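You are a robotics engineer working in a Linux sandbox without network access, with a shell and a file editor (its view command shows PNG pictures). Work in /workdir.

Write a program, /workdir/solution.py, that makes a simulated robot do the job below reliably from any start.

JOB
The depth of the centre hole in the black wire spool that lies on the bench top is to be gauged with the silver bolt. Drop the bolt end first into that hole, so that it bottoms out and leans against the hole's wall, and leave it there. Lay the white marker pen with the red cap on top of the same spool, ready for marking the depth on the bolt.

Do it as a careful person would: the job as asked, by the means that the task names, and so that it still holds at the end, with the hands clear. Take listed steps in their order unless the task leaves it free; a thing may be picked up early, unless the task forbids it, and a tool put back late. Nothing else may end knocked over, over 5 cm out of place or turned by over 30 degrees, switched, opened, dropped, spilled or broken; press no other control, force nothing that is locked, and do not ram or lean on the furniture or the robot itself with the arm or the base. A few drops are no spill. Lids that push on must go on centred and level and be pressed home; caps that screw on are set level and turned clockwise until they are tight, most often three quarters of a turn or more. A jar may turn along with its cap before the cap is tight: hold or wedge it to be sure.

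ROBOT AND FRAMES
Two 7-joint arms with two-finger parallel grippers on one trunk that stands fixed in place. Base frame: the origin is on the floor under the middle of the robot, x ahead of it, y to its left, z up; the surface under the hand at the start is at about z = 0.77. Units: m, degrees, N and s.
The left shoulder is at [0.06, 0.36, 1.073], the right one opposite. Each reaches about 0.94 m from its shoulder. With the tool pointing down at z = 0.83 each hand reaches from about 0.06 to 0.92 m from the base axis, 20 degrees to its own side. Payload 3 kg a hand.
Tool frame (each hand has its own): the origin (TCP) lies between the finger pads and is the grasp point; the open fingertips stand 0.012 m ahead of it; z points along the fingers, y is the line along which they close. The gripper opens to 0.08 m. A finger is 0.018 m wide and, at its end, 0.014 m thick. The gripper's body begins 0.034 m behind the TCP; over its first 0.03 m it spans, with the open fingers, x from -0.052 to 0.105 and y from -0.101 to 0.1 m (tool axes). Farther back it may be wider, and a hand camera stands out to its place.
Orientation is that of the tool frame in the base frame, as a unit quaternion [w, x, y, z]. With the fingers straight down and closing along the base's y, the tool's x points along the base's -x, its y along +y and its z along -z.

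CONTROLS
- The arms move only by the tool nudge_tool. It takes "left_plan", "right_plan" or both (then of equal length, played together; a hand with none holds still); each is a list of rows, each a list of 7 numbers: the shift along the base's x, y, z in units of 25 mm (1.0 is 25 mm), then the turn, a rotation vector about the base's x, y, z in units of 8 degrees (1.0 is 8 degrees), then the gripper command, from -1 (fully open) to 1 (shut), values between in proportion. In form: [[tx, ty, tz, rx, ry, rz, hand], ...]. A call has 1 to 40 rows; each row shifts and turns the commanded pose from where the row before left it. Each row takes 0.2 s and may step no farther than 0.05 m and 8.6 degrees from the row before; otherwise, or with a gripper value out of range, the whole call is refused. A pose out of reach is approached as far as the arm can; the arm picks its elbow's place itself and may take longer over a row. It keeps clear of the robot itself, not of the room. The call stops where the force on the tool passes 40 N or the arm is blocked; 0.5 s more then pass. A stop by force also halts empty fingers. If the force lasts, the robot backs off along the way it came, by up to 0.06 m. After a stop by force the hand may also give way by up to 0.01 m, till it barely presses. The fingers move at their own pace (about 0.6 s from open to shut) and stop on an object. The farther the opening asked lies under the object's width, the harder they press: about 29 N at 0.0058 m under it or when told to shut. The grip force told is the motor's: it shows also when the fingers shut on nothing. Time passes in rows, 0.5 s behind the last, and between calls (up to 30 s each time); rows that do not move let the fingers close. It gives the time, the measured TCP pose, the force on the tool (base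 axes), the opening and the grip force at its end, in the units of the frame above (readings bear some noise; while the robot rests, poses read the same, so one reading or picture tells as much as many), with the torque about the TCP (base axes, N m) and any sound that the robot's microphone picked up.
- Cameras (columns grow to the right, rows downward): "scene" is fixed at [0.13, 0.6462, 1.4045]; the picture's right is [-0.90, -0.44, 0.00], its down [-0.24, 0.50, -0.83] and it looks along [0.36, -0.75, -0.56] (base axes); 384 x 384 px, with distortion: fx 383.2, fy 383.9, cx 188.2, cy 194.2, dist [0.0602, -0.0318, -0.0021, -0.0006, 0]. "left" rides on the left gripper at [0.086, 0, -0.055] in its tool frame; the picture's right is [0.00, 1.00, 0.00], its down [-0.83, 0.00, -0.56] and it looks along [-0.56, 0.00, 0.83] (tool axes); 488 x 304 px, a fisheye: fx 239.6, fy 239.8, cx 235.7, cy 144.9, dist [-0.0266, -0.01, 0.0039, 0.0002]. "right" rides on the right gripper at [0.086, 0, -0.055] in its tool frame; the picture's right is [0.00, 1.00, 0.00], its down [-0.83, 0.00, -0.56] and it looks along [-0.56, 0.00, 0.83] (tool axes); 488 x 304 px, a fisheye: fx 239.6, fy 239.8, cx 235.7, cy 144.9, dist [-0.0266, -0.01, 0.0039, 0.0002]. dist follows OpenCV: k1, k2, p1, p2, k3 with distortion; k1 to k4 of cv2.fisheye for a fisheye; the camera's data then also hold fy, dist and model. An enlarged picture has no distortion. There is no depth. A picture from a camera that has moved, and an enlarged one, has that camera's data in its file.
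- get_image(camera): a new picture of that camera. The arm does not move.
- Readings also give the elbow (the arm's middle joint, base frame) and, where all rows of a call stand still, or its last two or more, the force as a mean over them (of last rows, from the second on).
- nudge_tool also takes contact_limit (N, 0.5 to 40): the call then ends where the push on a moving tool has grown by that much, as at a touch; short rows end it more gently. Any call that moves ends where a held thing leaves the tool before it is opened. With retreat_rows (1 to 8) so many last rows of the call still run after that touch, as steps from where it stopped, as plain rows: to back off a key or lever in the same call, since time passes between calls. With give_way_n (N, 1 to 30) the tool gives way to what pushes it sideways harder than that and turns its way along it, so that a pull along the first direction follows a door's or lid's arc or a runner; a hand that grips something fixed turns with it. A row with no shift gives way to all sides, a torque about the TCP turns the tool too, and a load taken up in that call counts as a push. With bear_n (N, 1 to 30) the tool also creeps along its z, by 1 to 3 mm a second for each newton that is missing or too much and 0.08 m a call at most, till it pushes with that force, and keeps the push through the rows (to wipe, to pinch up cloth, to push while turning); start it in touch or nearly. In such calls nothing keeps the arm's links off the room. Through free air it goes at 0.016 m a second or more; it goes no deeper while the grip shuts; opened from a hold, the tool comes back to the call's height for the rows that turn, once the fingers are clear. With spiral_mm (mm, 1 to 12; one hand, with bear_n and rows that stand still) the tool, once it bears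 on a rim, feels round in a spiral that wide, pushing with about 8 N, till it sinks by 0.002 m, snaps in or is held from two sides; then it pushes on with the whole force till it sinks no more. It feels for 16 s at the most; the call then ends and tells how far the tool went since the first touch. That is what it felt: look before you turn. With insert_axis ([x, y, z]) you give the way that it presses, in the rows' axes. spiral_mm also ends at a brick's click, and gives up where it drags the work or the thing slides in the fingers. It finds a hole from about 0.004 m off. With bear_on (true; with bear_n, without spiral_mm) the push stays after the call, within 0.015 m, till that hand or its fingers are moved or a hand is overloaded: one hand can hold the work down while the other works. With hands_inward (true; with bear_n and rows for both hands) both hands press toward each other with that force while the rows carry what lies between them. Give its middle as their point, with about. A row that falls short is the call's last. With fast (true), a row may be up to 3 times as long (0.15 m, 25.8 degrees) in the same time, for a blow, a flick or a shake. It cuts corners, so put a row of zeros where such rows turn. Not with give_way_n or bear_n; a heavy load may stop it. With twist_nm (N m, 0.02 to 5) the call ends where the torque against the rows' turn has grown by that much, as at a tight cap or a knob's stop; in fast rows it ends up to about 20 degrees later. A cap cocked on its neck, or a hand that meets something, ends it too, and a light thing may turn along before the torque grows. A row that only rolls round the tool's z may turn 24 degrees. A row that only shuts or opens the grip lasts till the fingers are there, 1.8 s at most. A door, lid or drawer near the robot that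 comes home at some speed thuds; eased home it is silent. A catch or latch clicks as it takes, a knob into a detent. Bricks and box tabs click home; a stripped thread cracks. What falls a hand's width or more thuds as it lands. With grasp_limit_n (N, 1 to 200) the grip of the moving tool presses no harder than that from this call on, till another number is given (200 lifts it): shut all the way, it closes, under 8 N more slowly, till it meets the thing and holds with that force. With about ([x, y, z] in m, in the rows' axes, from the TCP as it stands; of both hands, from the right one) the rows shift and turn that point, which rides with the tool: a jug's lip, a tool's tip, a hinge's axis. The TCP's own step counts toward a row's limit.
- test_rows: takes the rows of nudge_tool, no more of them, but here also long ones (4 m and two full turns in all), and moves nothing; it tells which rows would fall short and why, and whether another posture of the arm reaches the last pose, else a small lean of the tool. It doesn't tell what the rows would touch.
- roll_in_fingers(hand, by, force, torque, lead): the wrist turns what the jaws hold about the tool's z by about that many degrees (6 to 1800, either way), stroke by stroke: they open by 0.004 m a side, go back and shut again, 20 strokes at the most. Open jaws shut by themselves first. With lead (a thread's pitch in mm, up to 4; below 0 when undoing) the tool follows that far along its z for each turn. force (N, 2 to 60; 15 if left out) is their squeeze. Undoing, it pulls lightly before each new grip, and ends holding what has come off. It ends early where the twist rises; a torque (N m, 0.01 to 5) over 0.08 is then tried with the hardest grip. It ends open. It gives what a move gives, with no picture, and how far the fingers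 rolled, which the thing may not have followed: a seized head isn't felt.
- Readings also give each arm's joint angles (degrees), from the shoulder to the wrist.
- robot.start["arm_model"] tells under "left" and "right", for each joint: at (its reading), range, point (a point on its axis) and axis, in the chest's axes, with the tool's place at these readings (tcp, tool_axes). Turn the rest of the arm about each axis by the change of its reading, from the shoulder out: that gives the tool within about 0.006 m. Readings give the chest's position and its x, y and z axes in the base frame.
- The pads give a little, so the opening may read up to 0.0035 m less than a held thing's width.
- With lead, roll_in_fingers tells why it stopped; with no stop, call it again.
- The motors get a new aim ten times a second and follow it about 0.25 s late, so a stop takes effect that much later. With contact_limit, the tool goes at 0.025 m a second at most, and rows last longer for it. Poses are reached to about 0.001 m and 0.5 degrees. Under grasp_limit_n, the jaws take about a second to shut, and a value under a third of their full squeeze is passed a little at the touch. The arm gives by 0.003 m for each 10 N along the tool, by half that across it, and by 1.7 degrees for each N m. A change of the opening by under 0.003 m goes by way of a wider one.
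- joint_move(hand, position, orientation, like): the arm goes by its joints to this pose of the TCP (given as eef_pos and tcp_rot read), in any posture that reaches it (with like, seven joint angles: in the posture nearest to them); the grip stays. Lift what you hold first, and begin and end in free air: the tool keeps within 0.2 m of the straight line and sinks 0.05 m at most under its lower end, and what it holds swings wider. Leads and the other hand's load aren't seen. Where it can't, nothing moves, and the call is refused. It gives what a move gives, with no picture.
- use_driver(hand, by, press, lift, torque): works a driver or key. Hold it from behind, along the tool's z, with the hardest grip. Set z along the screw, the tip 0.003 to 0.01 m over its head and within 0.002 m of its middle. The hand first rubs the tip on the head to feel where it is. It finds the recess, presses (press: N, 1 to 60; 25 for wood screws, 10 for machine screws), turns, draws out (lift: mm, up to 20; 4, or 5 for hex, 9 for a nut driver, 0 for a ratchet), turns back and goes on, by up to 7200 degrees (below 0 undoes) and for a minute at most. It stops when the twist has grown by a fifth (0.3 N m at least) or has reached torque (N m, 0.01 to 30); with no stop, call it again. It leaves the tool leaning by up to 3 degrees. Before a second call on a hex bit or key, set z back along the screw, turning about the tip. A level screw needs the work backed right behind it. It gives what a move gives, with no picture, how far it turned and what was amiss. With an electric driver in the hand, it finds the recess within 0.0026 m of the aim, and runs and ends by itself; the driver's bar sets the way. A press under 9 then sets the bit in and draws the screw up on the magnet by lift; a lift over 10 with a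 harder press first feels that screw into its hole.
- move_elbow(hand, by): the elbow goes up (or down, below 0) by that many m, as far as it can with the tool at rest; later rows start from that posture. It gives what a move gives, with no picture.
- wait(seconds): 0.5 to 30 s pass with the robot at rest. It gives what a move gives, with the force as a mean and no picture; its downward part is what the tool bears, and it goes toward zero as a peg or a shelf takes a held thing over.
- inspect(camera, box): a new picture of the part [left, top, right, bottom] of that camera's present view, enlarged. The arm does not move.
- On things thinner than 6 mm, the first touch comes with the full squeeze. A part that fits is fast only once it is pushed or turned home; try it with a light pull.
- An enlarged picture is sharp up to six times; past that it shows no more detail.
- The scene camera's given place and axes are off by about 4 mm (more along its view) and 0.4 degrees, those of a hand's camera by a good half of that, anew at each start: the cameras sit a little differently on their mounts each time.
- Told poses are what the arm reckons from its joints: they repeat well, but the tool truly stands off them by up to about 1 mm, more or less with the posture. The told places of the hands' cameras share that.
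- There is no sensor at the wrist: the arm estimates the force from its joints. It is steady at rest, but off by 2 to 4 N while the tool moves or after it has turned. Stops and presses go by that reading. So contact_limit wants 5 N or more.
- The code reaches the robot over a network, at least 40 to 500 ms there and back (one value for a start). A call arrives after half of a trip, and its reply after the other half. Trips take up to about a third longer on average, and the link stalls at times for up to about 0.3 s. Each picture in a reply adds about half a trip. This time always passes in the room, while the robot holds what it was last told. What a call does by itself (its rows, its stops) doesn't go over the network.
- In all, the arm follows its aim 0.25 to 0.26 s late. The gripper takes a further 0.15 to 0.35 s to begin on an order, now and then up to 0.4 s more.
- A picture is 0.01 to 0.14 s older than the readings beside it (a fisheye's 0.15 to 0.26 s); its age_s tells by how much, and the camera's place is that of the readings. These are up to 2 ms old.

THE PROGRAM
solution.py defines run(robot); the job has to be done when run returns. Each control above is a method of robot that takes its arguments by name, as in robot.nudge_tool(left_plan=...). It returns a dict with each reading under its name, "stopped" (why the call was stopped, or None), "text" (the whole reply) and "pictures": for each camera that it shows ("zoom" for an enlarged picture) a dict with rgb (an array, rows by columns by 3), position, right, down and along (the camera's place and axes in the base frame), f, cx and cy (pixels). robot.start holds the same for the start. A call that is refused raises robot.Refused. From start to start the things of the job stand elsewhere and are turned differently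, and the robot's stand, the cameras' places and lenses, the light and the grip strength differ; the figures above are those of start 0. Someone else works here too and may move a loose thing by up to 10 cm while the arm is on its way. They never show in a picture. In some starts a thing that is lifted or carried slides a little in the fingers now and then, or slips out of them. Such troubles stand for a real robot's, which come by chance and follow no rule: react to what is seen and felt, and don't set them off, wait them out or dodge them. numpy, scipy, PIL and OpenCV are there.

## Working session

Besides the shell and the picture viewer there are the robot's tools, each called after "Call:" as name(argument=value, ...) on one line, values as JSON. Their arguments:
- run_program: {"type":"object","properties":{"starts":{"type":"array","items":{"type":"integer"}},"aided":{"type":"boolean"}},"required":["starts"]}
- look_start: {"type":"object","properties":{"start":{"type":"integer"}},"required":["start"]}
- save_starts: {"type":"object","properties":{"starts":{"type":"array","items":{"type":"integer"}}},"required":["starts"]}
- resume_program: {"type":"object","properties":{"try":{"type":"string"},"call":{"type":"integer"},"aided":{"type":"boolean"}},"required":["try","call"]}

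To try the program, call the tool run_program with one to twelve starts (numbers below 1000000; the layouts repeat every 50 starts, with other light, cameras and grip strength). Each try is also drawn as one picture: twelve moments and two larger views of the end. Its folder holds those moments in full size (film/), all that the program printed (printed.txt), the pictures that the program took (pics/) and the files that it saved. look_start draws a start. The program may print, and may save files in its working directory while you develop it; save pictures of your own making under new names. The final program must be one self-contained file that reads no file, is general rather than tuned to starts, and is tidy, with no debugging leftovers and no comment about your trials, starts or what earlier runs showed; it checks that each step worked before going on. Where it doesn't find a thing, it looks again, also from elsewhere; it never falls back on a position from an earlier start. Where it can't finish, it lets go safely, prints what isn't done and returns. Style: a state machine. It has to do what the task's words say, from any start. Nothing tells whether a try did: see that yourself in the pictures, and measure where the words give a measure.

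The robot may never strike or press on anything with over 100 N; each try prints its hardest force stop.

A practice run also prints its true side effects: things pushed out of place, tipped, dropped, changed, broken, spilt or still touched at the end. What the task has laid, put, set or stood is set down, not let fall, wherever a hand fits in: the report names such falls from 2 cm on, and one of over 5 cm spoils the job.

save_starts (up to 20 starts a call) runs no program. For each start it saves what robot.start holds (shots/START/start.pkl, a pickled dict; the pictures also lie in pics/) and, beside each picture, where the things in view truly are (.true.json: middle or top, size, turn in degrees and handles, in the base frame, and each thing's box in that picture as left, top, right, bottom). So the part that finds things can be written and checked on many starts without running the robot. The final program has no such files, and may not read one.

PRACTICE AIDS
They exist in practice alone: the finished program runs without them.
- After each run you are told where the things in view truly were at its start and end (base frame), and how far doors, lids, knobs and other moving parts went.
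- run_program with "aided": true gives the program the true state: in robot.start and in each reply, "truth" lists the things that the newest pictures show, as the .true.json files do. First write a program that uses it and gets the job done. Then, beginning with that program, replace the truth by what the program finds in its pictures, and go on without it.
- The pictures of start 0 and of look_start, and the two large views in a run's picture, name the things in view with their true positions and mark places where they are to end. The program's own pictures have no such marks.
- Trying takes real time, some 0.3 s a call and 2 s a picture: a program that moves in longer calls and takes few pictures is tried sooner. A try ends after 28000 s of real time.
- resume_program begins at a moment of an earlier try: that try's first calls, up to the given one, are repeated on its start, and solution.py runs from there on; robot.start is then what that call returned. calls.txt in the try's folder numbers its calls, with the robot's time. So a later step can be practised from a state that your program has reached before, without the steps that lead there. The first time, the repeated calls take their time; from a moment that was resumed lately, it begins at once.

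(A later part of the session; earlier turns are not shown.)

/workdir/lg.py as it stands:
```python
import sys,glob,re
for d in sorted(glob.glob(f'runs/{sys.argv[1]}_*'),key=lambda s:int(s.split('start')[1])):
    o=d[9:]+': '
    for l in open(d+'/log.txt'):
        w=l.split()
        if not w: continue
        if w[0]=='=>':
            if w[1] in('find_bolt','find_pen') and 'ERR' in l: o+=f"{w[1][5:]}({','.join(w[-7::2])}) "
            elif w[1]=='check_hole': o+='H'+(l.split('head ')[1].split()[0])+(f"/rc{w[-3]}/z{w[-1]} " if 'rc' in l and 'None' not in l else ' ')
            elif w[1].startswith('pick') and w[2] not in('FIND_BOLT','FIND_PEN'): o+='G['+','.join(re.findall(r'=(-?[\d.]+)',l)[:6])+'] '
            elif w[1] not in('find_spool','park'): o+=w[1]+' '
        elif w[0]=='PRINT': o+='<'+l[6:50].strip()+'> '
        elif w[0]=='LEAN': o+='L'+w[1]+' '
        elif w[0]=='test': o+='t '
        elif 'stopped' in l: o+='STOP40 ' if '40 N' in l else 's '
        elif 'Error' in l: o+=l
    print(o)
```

```bash
cd /workdir && python3 lg.py 011; grep PLACED runs/011*/log.txt
```

```text
start2: L@0.19 HNone bolt(0.6,-0.6,0.0,1.0) G[0.0,0.009,180,0,0.0,0] PLACED L@0.19 HNone bolt(1.8,-1.6,0.0,0.0) G[-0.022000000000000002,0.018,180,28,0.0,0.0] drop_bolt L17@0.50 H15.5/rc8.1/z0.799 pen(2.9,0.5,0.0,-0.5) G[0,0.017,0,0,0,0.0] lay_pen L22@0.47 H16.7/rc8.1/z0.799 pen(3.3,0.2,0.0,-0.4) <Done: the bolt leans in the hole and the pen> 
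start7: L@0.20 HNone bolt(0.8,0.8,0.0,1.0) G[0.0,0.009,180,0,0.0,0] PLACED L@0.21 HNone <The bolt is nowhere to be seen.> bolt(72.8,74.2,-6.0,2.0) recover <Not done: the bolt is not seen to lean in th> <Not done: the pen is not seen to lie on the> 
start8: L@0.20 HNone bolt(-1.3,-0.4,0.0,1.0) G[0.0,0.009,0,0,0.0,0] PLACED L90@0.71 HNone bolt(-1.7,0.2,0.0,0.0) G[-0.022000000000000002,0.018,0,-15,0.0,0.0] drop_bolt L22@0.51 H17.8/rc7.2/z0.799 pen(2.2,1.3,0.0,0.2) G[0,0.017,180,0,0,0.0] lay_pen L19@0.50 H17.5/rc7.2/z0.799 pen(2.3,-0.1,0.0,-0.3) <Done: the bolt leans in the hole and the pen> 
start9: L@0.22 HNone pen(0.4,1.2,0.0,-0.6) G[0,0.017,0,0,0,0.0] PLACED L@0.19 HNone bolt(0.7,-0.5,0.0,1.0) G[-0.022000000000000002,0.018,0,-15,0.0,0.0] s <drop_bolt: the held thing slipped out> drop_bolt recover L@0.19 HNone bolt(-0.1,-2.0,1.0,-3.0) G[-0.022000000000000002,0.018,0,-15,0.0,0.0] drop_bolt L16@0.49 H6.4/rc7.6/z0.799 pen(-1.4,0.8,0.7,-0.8) G[0,0.017,0,0,0,0.0] s lay_pen L21@0.39 H16.4/rc7.6/z0.799 pen(0.8,1.4,0.0,-0.4) <Done: the bolt leans in the hole and the pen> 
start14: L@0.20 HNone pen(0.9,0.7,0.0,-0.2) G[0,0.017,0,0,0,0.0] s PLACED L@0.20 HNone bolt(-0.3,-0.3,0.0,0.0) G[-0.022000000000000002,0.018,0,-15,0.0,0.0] drop_bolt L22@0.52 H11.5/rc9.2/z0.798 pen(1.6,0.7,0.0,-0.2) G[-0.022000000000000002,0.018,0,-15,0.0,0.0] shove L22@0.59 H15.8/rc9.2/z0.798 pen(1.1,0.6,0.0,-0.2) G[0.045,0.017,0,0,10,0.0] lay_pen L22@0.56 H15.8/rc9.2/z0.798 pen(0.6,0.3,0.0,0.1) <Done: the bolt leans in the hole and the pen> 
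start47: L@0.19 HNone bolt(-1.5,0.8,0.0,1.0) G[0.0,0.057,90,0,0.0,0] s PLACED L@0.20 HNone bolt(-1.6,0.1,0.0,2.0) G[0.0,0.057,90,0,0.0,0] shove L@0.20 HNone bolt(-1.3,0.6,0.0,2.0) G[0.0565,0,-90,30,0.0,0.0] shove L@0.21 HNone bolt(-1.4,-0.3,0.0,0.0) G[0.0565,0,-90,30,0.0,0.0] shove L@0.20 HNone bolt(-1.2,-0.4,0.0,1.0) G[0.0565,0,-90,30,0.0,0.0] shove L@0.19 HNone bolt(-0.1,-0.2,0.0,2.0) G[-0.022000000000000002,0.018,180,28,0.0,0.0] drop_bolt L19@0.55 H17.5/rc9.2/z0.799 pen(0.8,1.4,0.0,-0.8) G[0,0.017,0,0,5,0.0] lay_pen L19@0.56 H17.5/rc9.2/z0.799 pen(1.0,1.4,0.0,-0.8) <Done: the bolt leans in the hole and the pen> 
runs/011_start14/log.txt:=> PLACED x bolt[0.523, 0.202, 0.779]y17.0t0 mark[0.461, -0.158, 0.779]y-8.0t19 weld[0.48, -0.05, 0.797]y-90.0t0
runs/011_start2/log.txt:=> PLACED x bolt[0.469, 0.051, 0.834]y89.0t0 mark[0.529, -0.137, 0.779]y63.0t0 weld[0.53, 0.05, 0.797]y-90.0t0
runs/011_start47/log.txt:=> PLACED x bolt[0.414, 0.127, 0.779]y160.0t14 mark[0.408, -0.164, 0.779]y-8.0t0 weld[0.405, 0.017, 0.797]y4.0t0
runs/011_start7/log.txt:=> PLACED x bolt[0.68, 0.224, 0.785]y121.0t0 mark[0.428, -0.269, 0.779]y-26.0t0 weld[0.41, 0.032, 0.797]y86.0t0
runs/011_start8/log.txt:=> PLACED x bolt[0.541, -0.003, 0.834]y-90.0t2 mark[0.509, -0.19, 0.779]y-143.0t0 weld[0.53, 0.0, 0.797]y-90.0t0
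runs/011_start9/log.txt:=> PLACED x bolt[0.589, 0.243, 0.779]y0.0t0 mark[0.488, -0.095, 0.809]y106.0t28 weld[0.45, 0.045, 0.797]y-2.0t0
```

```bash
cd /workdir && cat build.sh && wc -l part_vision.py part_motion.py && cat part_vision.py
```

```text
#!/bin/bash
# build.sh [extra files...]: clean program plus optional development parts
cd /workdir; cat part_vision.py part_motion.py > clean.py; cat clean.py "$@" > solution.py; python3 -m py_compile solution.py && wc -l solution.py
  481 part_vision.py
  512 part_motion.py
  993 total
"""Gauge the spool's centre hole with the bolt, then lay the marker pen on the spool.

Lengths are in metres and angles in degrees. Places are in the base frame unless
a name or a comment says otherwise.
"""
import itertools
from collections import Counter
from dataclasses import dataclass, replace
from enum import Enum, auto
from typing import Callable

import cv2
import numpy as np
from scipy import ndimage, optimize
from scipy.spatial.transform import Rotation

# The things of the job.
BENCH_Z = 0.77
SPOOL_TOP_Z = BENCH_Z + 0.055
SPOOL_RADIUS = 0.1
HOLE_RADIUS = 0.026
BOLT_LENGTH = 0.057
THREAD_LENGTH = 0.05
THREAD_WIDTH = 0.01
THREAD_PITCH = 0.0015
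HEAD_OFFSET = 0.025         # from the bolt's middle to the middle of its head
PEN_LENGTH = 0.135
CAP_OFFSET = 0.043          # from the pen's middle to the middle of its red cap
PLUG_OFFSET = -0.066        # and to the middle of the red plug at its other end
AXIS_HEIGHT = 0.009         # of the lying pen, and of the lying bolt at its head

# The robot.
SIDE = {"left": 1, "right": -1}
SHOULDER = np.array([0.06, 0.36, 1.073])                                        # of the left arm
WRIST_BEHIND, WRIST_ASIDE = 0.207, 0.088                                        # from the TCP
CAMERA_PLACE = np.array([0.086, 0.0, -0.055])                                   # tool frame
CAMERA_AXES = np.array([[0, 1, 0], [-0.826, 0, -0.563], [-0.563, 0, 0.826]])    # right, down, along
SIGHT_ANGLE = 26            # between the fingers and the line of sight that is aimed at things
FULL_OPENING = 0.08
FINGER_TIP = 0.012
UP = np.array([0.0, 0.0, 1.0])
FINGERS_DOWN = np.diag([-1.0, 1.0, -1.0])

# The way of working. Places are those of the left arm; the right arm mirrors them.
WORK_AREA = np.array([0.84, 0.55])      # how far ahead and to each side; machines stand beyond it
PARKING_PLACE = np.array([0.38, 0.45, 1.1])
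SEARCH_SPOTS = [(0.46, 0.22), (0.62, 0.12), (0.62, 0.4), (0.38, 0.05), (0.38, 0.42)]
TRAVEL_Z = SPOOL_TOP_Z + 0.05
HOVER = 0.03                # the last stretch to a thing is gone slowly, feeling for a touch
FINGER_GAP = 0.002          # between the fingertips and the surface under a thing that they take
DROP_LEAN = 19              # of the bolt from upright when it is let go
DROP_OFFSET = 0.0095        # of its head from the hole's middle then
LEAST_LEAN = 9              # under this the bolt can stand by itself on its end
PEN_RING = 0.043            # from the hole's middle to where the pen is laid
BOLT_RING = 0.06            # and to where the bolt is laid to be gripped anew
MOST_VISITS = 15            # to any one state


# ---------------------------------------------------------------- geometry

def unit(yaw):
    return np.array([np.cos(np.radians(yaw)), np.sin(np.radians(yaw)), 0.0])


def normalised(vectors):
    return vectors / np.linalg.norm(vectors, axis=-1, keepdims=True)


def bearing(vector):
    return np.degrees(np.arctan2(vector[1], vector[0]))


def wrap(angle):
    return (angle + 180) % 360 - 180


def apart(a, b):
    """Horizontal distance between points."""
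    return np.linalg.norm(np.asarray(a)[..., :2] - np.asarray(b)[..., :2], axis=-1)


def margin(points):
    """How far points are from the far edge and the sides of the work area."""
    return np.min(WORK_AREA - abs(points[..., :2]), axis=-1)


def at_height(point, z):
    return np.array([point[0], point[1], z])


def frame(angles):
    """Tool axes for (yaw, pitch, roll). Zero is fingers down; a positive pitch raises the camera."""
    yaw, pitch, roll = angles
    return Rotation.from_euler("ZXY", [yaw, roll, pitch], degrees=True).as_matrix() @ FINGERS_DOWN


def block(xs, ys, zs, spacing=0.006):
    """Points that fill the ranges xs and ys at each of the depths zs."""
    spans = [np.linspace(a, b, int((b - a) / spacing) + 2) for a, b in (xs, ys)]
    return np.stack(np.meshgrid(*spans, zs), -1).reshape(-1, 3)


def square(half, spacing):
    return block((-half, half), (-half, half), (0,), spacing)


def pairs(first, second):
    """Every row of first with every row of second."""
    return np.repeat(first, len(second), 0), np.tile(second, (len(first), 1))


def finger_blocks(opening):
    """Pads and shanks of both fingers, in the tool frame."""
    y = opening / 2
    pad = block((-0.009, 0.009), (y, y + 0.0145), (FINGER_TIP, -0.007))
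    shank = np.vstack([block((-0.009, 0.009), (y + 0.008, y + 0.016), (-0.007,)),
                       block((-0.011, 0.011), (y + 0.011, y + 0.026), (-0.022, -0.034))])
    return [pad, shank, pad * [1, -1, 1], shank * [1, -1, 1]]


def hand_points(opening):
    """Outline of fingers, body, rear housing and camera, in the tool frame."""
    body = block((-0.021, 0.021), (-0.103, 0.103), (-0.034, -0.06))
    housing = block((-0.052, -0.02), (-0.017, 0.017), (-0.044, -0.08))
    camera = [block((x, x), (-0.016, 0.016), (z,))
              for x, z in ((0.073, -0.06), (0.091, -0.047), (0.108, -0.068))]
    return np.vstack([*finger_blocks(opening), body, housing, *camera])


class Pose:
    """Place and (yaw, pitch, roll) of a tool."""

    def __init__(self, place, angles):
        self.place, self.angles = np.array(place, float), np.array(angles, float)
        self.axes = frame(angles)

    def shifted(self, shift):
        return Pose(self.place + shift, self.angles)

    def raised(self, height):
        return self.shifted(height * UP)

    def above(self, z):
        return self.raised(max(z - self.place[2], 0))

    def hand(self, opening):
        return hand_points(opening) @ self.axes.T + self.place


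def view_pose(point, distance, yaw, slant=0):
    """The pose whose camera sees a point from that distance, slant degrees off the vertical."""
    pose = Pose(point, (yaw, SIGHT_ANGLE - slant, 0))
    sight = np.array([-np.sin(np.radians(SIGHT_ANGLE)), 0, np.cos(np.radians(SIGHT_ANGLE))])
    return pose.shifted(-pose.axes @ (CAMERA_PLACE + distance * sight))


@dataclass
class Rod:
    """A lying bolt or pen. Its yaw points to the bolt's threaded end, or to the pen's cap."""
    middle: np.ndarray
    yaw: float
    slope: float = 0.0

    def point(self, along):
        slope = np.radians(self.slope)
        return self.middle + along * (np.cos(slope) * unit(self.yaw) + np.sin(slope) * UP)


# ---------------------------------------------------------------- vision

LEVEL_AXES = np.array([unit(yaw) for yaw in range(0, 180, 10)])


class Picture:
    """A hand camera's picture. mount_error (tool frame) corrects the camera's told place."""

    def __init__(self, data, mount_error=(0, 0, 0), opening=FULL_OPENING):
        self.data = data
        self.axes = np.array([data["right"], data["down"], data["along"]])
        self.tool_axes = self.axes.T @ CAMERA_AXES
        self.tcp = data["position"] - self.tool_axes @ CAMERA_PLACE
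        self.eye = data["position"] + self.tool_axes @ mount_error
        self.opening = opening

    def project(self, points):
        x, y, z = np.moveaxis((points - self.eye) @ self.axes.T, -1, 0)
        if self.data.get("model") == "fisheye":
            r = np.hypot(x, y) + 1e-9
            t = np.minimum(np.arctan2(r, z), 1.5)
            scale = t * np.polyval([*self.data["dist"][::-1], 1], t * t) / r
        else:
            scale = 1 / np.maximum(z, 1e-3)
        f = self.data["f"]
        return np.stack([self.data["cx"] + f * x * scale,
                         self.data["cy"] + self.data.get("fy", f) * y * scale], -1)

    def sample(self, points):
        """Colours at a grid of points, and which of them the camera sees past its own hand."""
        rgb = self.data["rgb"].astype(np.float32)
        pixels = self.project(points).astype(np.float32)
        clear = np.ones(rgb.shape[:2], np.uint8)
        for part in finger_blocks(self.opening):
            outline = self.project(part @ self.tool_axes.T + self.tcp).astype(np.int32)
            cv2.fillConvexPoly(clear, cv2.convexHull(outline), 0)
        right, down, along = np.moveaxis((points - self.eye) @ self.axes.T, -1, 0)
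        seen = cv2.remap(clear, pixels, None, cv2.INTER_NEAREST) > 0
        seen &= (down < 0.62 * along) & (np.hypot(right, down) < 1.7 * along)
        return cv2.remap(rgb, pixels, None, cv2.INTER_LINEAR, borderMode=cv2.BORDER_REPLICATE), seen


class Plan:
    """A picture redrawn to scale on the level plane through centre. Columns run along yaw."""

    def __init__(self, picture, centre, half, cell, yaw=0.0):
        self.centre, self.cell, self.yaw = centre, cell, yaw
        self.steps = np.arange(-round(half / cell), round(half / cell) + 1) * cell
        self.along, self.across = np.meshgrid(self.steps, self.steps)
        self.points = self.place(self.along[..., None], self.across[..., None])
        self.rgb, self.seen = picture.sample(self.points)

    def place(self, along, across):
        return self.centre + along * unit(self.yaw) + across * unit(self.yaw + 90)

    def blur(self, layer, size):
        return cv2.GaussianBlur(layer.astype(np.float32), (0, 0), size / self.cell)

    def light(self):
        """Log brightness, so that contrasts don't depend on the exposure."""
        return np.log(self.rgb.mean(-1) + 10)

    def redness(self):
        red, green, blue = np.moveaxis(self.rgb, -1, 0)
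        return (red - np.maximum(green, blue) - np.maximum(green - blue, 0)) / (red + 20)

    def read(self, layer, along, across):
        """Values of a layer at places given in the plan's own axes."""
        index = (np.array(np.broadcast_arrays(across, along)) - self.steps[0]) / self.cell
        return ndimage.map_coordinates(layer, index, order=1, mode="nearest")

    def shifted(self, layer, yaw, along, across=0.0):
        """For each cell, the layer's value at that offset from it."""
        dx, dy, _ = np.round((along * unit(yaw) + across * unit(yaw + 90)) / self.cell).astype(int)
        return np.roll(layer, (-dy, -dx), (0, 1))

    def peaks(self, score, least, count):
        """Cells of the best local maxima within the work area."""
        score = np.where(self.seen & (margin(self.points) > 0), score, -np.inf)
        cells = []
        while len(cells) < count and score.max() > least:
            cells.append(np.unravel_index(score.argmax(), score.shape))
            score[apart(self.points, self.points[cells[-1]]) < 0.04] = -np.inf
        return cells


def spool_guesses(picture):
    """Places that look like a dark round hole at the height of the spool's top."""
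    plan = Plan(picture, at_height(picture.eye, SPOOL_TOP_Z), 0.5, 0.002)
    dy, dx = np.gradient(plan.blur(plan.light(), 0.002))
    strength = np.hypot(dx, dy) + 0.03
    score = np.mean([plan.shifted((dx * unit(yaw)[0] + dy * unit(yaw)[1]) / strength, yaw, HOLE_RADIUS)
                     for yaw in range(0, 360, 10)], 0)
    return [plan.points[cell] for cell in plan.peaks(score, 0.6, 3)]


def fit_hole(picture, guess):
    """Middle and apparent radius of the spool's hole near a guess, or None."""
    plan = Plan(picture, guess, 0.045, 0.0004)
    light = plan.blur(plan.light(), 0.0005)
    radii = np.arange(0.016, 0.036, 0.0001)
    spokes = np.array([unit(yaw)[:2] for yaw in range(0, 360, 4)])
    along, across = spokes.T[..., None] * radii
    rise = np.gradient(plan.read(np.exp(light), along, across), axis=1)
    rise *= plan.read(ndimage.minimum_filter(plan.seen, 7).astype(float), along, across) > 0.5
    edge_radii = radii[rise.argmax(1)]
    inside, outside = (plan.read(light, *(spokes.T * (edge_radii + step))) for step in (-0.003, 0.003))
    edge = (spokes * edge_radii[:, None])[outside - inside > 0.25]
    if len(edge) < len(spokes) / 2:
        return None

    def misfit(circle):
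        return apart(edge, circle) - circle[2]

    circle = np.array([0, 0, HOLE_RADIUS])
    for scale in (0.002, 0.0003):
        circle = optimize.least_squares(misfit, circle, loss="cauchy", f_scale=scale, x_scale=0.001).x
    if np.sum(abs(misfit(circle)) < 0.001) < len(spokes) / 2 or abs(circle[2] - HOLE_RADIUS) > 0.003:
        return None
    return plan.place(*circle[:2]), circle[2]


def bolt_likeness(plan):
    """Returns a function of yaw that scores each cell as the middle of a short, thin, bright bar."""
    light = plan.blur(plan.light(), 0.002)
    grey = plan.blur(np.log(plan.rgb.min(-1) + 10), 0.002)

    def score(yaw):
        bar = np.sort([plan.shifted(grey, yaw, s) for s in np.linspace(-0.019, 0.019, 5)], 0)
        ring = [(s, t) for s in (-0.015, 0, 0.015) for t in (-0.011, 0.011)] + [(-0.04, 0), (0.04, 0)]
        around = np.sort([plan.shifted(light, yaw, s, t) for s, t in ring], 0)
        return bar[:2].mean(0) - around[-2:].mean(0)

    return score


def pen_likeness(plan):
    """Returns a function of yaw that scores each cell as the middle of a white bar with a red cap."""
    red = plan.blur(plan.redness(), 0.002)
    white = plan.blur(np.log(plan.rgb.min(-1) + 10), 0.002)

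    def score(yaw):
        cap = np.min([plan.shifted(red, yaw, s) for s in (0.03, 0.042, 0.054)], 0)
        barrel = np.min([plan.shifted(white, yaw, s) for s in (-0.048, -0.036, 0.0, 0.008)], 0)
        beside = np.median([plan.shifted(white, yaw, s, t)
                            for s in (-0.045, 0.0, 0.04) for t in (-0.02, 0.02)], 0)
        return np.minimum(cap, 0.6 * (barrel - beside))

    return score


def rod_guesses(picture, likeness, spool):
    """Likely rods on the bench and on the spool's top, the clearest and nearest first."""
    found = []
    on_bench = Plan(picture, at_height(picture.eye, BENCH_Z + AXIS_HEIGHT), 0.44, 0.002)
    on_spool = Plan(picture, spool + AXIS_HEIGHT * UP, 0.18, 0.002)
    share = (picture.eye[2] - on_spool.centre[2]) / (picture.eye[2] - on_bench.centre[2])
    on_bench.seen &= apart(picture.eye + share * (on_bench.points - picture.eye), spool) > SPOOL_RADIUS
    on_spool.seen &= apart(on_spool.points, spool) < SPOOL_RADIUS
    yaws = np.arange(0, 360, 10)
    for plan in (on_bench, on_spool):
        scores = np.array(list(map(likeness(plan), yaws)))
        best, turn = scores.max(0), yaws[scores.argmax(0)]
        rank = best * (best > 0.17) / (1 + (apart(plan.points, picture.eye) / 0.25) ** 2)
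        found += [(rank[cell], Rod(plan.points[cell], turn[cell])) for cell in plan.peaks(rank, 0, 3)]
    return [rod for _, rod in sorted(found, key=lambda pair: -pair[0])[:3]]


def thread_match(picture, middles, axes):
    """For each line in space, how well the picture along it keeps step with sixteen turns of thread."""
    grey = picture.data["rgb"].mean(-1).astype(np.float32)
    ripple = np.sign(cv2.GaussianBlur(grey, (0, 0), 0.8) - cv2.GaussianBlur(grey, (0, 0), 2.2))
    turns = np.arange(-8, 8, 0.25)
    pixels = picture.project(middles[:, None] + THREAD_PITCH * turns[:, None] * axes[:, None])
    across = normalised(np.cross(axes, middles - picture.eye))
    aside = picture.project(middles + 0.0006 * across) - picture.project(middles)
    lanes = [(pixels + lane * aside[:, None]).astype(np.float32) for lane in range(-2, 3)]
    profiles = np.mean([cv2.remap(ripple, lane, None, cv2.INTER_LINEAR) for lane in lanes], 0)
    waves = np.exp(2j * np.pi * np.outer(turns, np.linspace(0.94, 1.06, 5)))
    return abs(profiles @ waves).max(1) / len(turns)


def thread_guesses(picture, centre):
    """The likely bolt, if any, where thread shows on the level around centre in an enlarged picture."""
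    middles, axes = pairs(centre + square(0.06, 0.004), LEVEL_AXES)
    match = thread_match(picture, middles, axes)
    threaded = match > 0.3
    return [Rod(middles[threaded].mean(0), bearing(axes[match.argmax()]))] if threaded.any() else []


def fit_thread(picture, guess):
    """The strip near a guess that ripples most at the thread's pitch."""
    plan = Plan(picture, guess.middle, 0.05, 0.0002, guess.yaw)
    ripple = plan.blur(plan.light(), 0.0002) - plan.blur(plan.light(), 0.0006)
    ripple = np.tanh(ripple / (5 * np.median(abs(ripple)) + 1e-6)) * plan.seen
    phase = 2 * np.pi * plan.along / THREAD_PITCH
    parts = [ndimage.gaussian_filter(ripple * wave(phase), (1, 8)) for wave in (np.cos, np.sin)]
    thread = np.minimum(np.hypot(*parts), 0.35)

    cell, strips = 0.0004, []
    along, across = np.meshgrid(*[np.arange(-0.05, 0.05, cell)] * 2)
    size = round(THREAD_LENGTH / cell), round(THREAD_WIDTH / cell)
    for turn in range(-20, 21):
        cos, sin, _ = unit(turn)
        turned = np.array([along * cos - across * sin, along * sin + across * cos])
        cover = cv2.blur(plan.read(thread, *turned), size, borderType=cv2.BORDER_CONSTANT)
        strips.append((cover.max(), Rod(plan.place(*turned.reshape(2, -1)[:, cover.argmax()]), guess.yaw + turn)))
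    return max(strips, key=lambda pair: pair[0])[1]


def head_contrast(picture, bolt):
    """How much the head's upper face stands out from its slanting faces and from what is behind it."""
    def light_at(along, across):
        place = bolt.point(along - HEAD_OFFSET) + across * unit(bolt.yaw + 90)
        return np.median(Plan(picture, place, 0.0016, 0.0004).light())

    steps = [abs(light_at(0, 0) - light_at(*place)) for place in ((0, 0.007), (0, -0.007), (-0.008, 0))]
    return min(steps) + np.median(steps)


def fit_bolt(picture, guess):
    """The lying bolt near a guess in an enlarged picture, or None."""
    thread = fit_thread(picture, guess)
    lanes = thread.middle + np.outer(np.linspace(-0.004, 0.004, 9), unit(thread.yaw + 90))
    if thread_match(picture, lanes, unit(thread.yaw)[None]).max() < 0.22:
        return None
    shift = (BOLT_LENGTH - THREAD_LENGTH) / 2
    bolts = [Rod(thread.point(-shift), thread.yaw), Rod(thread.point(shift), thread.yaw + 180)]
    contrasts = [head_contrast(picture, bolt) for bolt in bolts]
    return bolts[np.argmax(contrasts)] if np.ptp(contrasts) > 0.3 else None


def bolt_lies_at(picture, bolt):
    """Whether the bright shank still shows where it was found."""
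    plan = Plan(picture, bolt.middle, 0.04, 0.0005, bolt.yaw)
    light = plan.blur(plan.light(), 0.001)
    along = np.linspace(0.0, 0.022, 8)[:, None]
    shank = plan.read(light, along, np.linspace(-0.003, 0.003, 5)).max(1)
    beside = plan.read(light, along, np.array([-0.009, 0.009])).max(1)
    return np.median(shank - beside) > 0.15


def pen_lies_at(picture, pen):
    """Whether the red cap and the white barrel still show where they were found."""
    def redness(along):
        return np.median(Plan(picture, pen.point(along), 0.004, 0.001).redness())

    return min(map(redness, (0.04, 0.055))) > 0.15 + max(map(redness, (-0.04, 0.0)))


def pen_marks(picture, guess):
    """Where the pen's red cap and red plug appear on the level plane of a guess, or None."""
    plan = Plan(picture, guess.middle, 0.11, 0.0005, guess.yaw)
    red = plan.blur(plan.redness(), 0.0005) * plan.seen
    level = np.percentile(red[(abs(plan.along - CAP_OFFSET) < 0.02) & (abs(plan.across) < 0.015)], 85)
    mask = ndimage.binary_opening(red > max(0.5 * level, 0.2), np.ones((3, 3)))
    labels, count = ndimage.label(ndimage.binary_closing(mask, np.ones((17, 3))))    # bridges highlights
    blobs = [plan.points[labels == label] for label in range(1, count + 1)]
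    marks = []
    for offset, areas in ((CAP_OFFSET, (450e-6, 2200e-6)), (PLUG_OFFSET, (40e-6, 600e-6))):
        middles = [blob.mean(0) for blob in blobs if areas[0] < len(blob) * plan.cell ** 2 < areas[1]]
        misses = [apart(middle, guess.point(offset)) for middle in middles]
        if not misses or min(misses) > 0.04:
            return None
        marks.append(middles[np.argmin(misses)])
    return marks


def fit_pen(pictures, guess):
    """The pen near a guess from two pictures taken side by side, or None. It may be propped up."""
    marks = [pen_marks(picture, guess) for picture in pictures]
    if any(found is None for found in marks):
        return None
    first, second = (picture.eye for picture in pictures)
    ends = []
    for a, b in zip(*marks):
        depth = np.linalg.lstsq(np.column_stack([a - first, second - b]), second - first, rcond=None)[0][0]
        ends.append(first + depth * (a - first) - AXIS_HEIGHT / 2 * UP)     # the axis is under what shows
    if abs(np.linalg.norm(ends[0] - ends[1]) - (CAP_OFFSET - PLUG_OFFSET)) > 0.012:
        return None
    for z in (BENCH_Z + AXIS_HEIGHT, SPOOL_TOP_Z + AXIS_HEIGHT):
        if all(abs(end[2] - z) < 0.012 for end in ends):
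            ends = [at_height(end, z) for end in ends]
    cap, plug = ends
    axis = normalised(cap - plug)
    middle = (cap + plug - axis * (CAP_OFFSET + PLUG_OFFSET)) / 2
    return Rod(middle, bearing(axis), np.degrees(np.arcsin(axis[2])))


def bolt_at_hole(pictures, hole):
    """The bolt that slanted pictures from several sides show in the hole or across it, or None."""
    room = HOLE_RADIUS - 0.0045
    spots = hole + square(room, 0.0033)
    spots = spots[apart(spots, hole) < room + 0.0005]
    feet, tops = pairs(spots - 0.052 * UP, spots - 0.02 * UP)
    down = normalised(feet - tops)
    fits = apart(feet - THREAD_LENGTH * down, hole) < room
    standing = (feet - BOLT_LENGTH / 2 * down)[fits], down[fits]
    middles, axes = np.concatenate([standing, pairs(spots + AXIS_HEIGHT * UP, LEVEL_AXES)], axis=1)
    match = np.linalg.norm([thread_match(picture, middles, axes) for picture in pictures], axis=0)
    best = match.argmax()
    if match[best] > 0.3:
        return Rod(middles[best], bearing(axes[best]), np.degrees(np.arcsin(axes[best, 2])))
    return None


def upright_head(pictures, hole):
    """Where a bolt's head shines level with the spool's top from all sides, or None."""
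    plans = [Plan(picture, hole + 0.003 * UP, 0.04, 0.0003) for picture in pictures]
    radius = apart(plans[0].points, hole)
    light = np.min([plan.light() - np.median(plan.light()[radius < HOLE_RADIUS]) for plan in plans], 0)
    head = (ndimage.minimum_filter(light, 19) > 0.6) & (radius < HOLE_RADIUS - 0.004)
    return plans[0].points[head].mean(0) if head.any() else None
```

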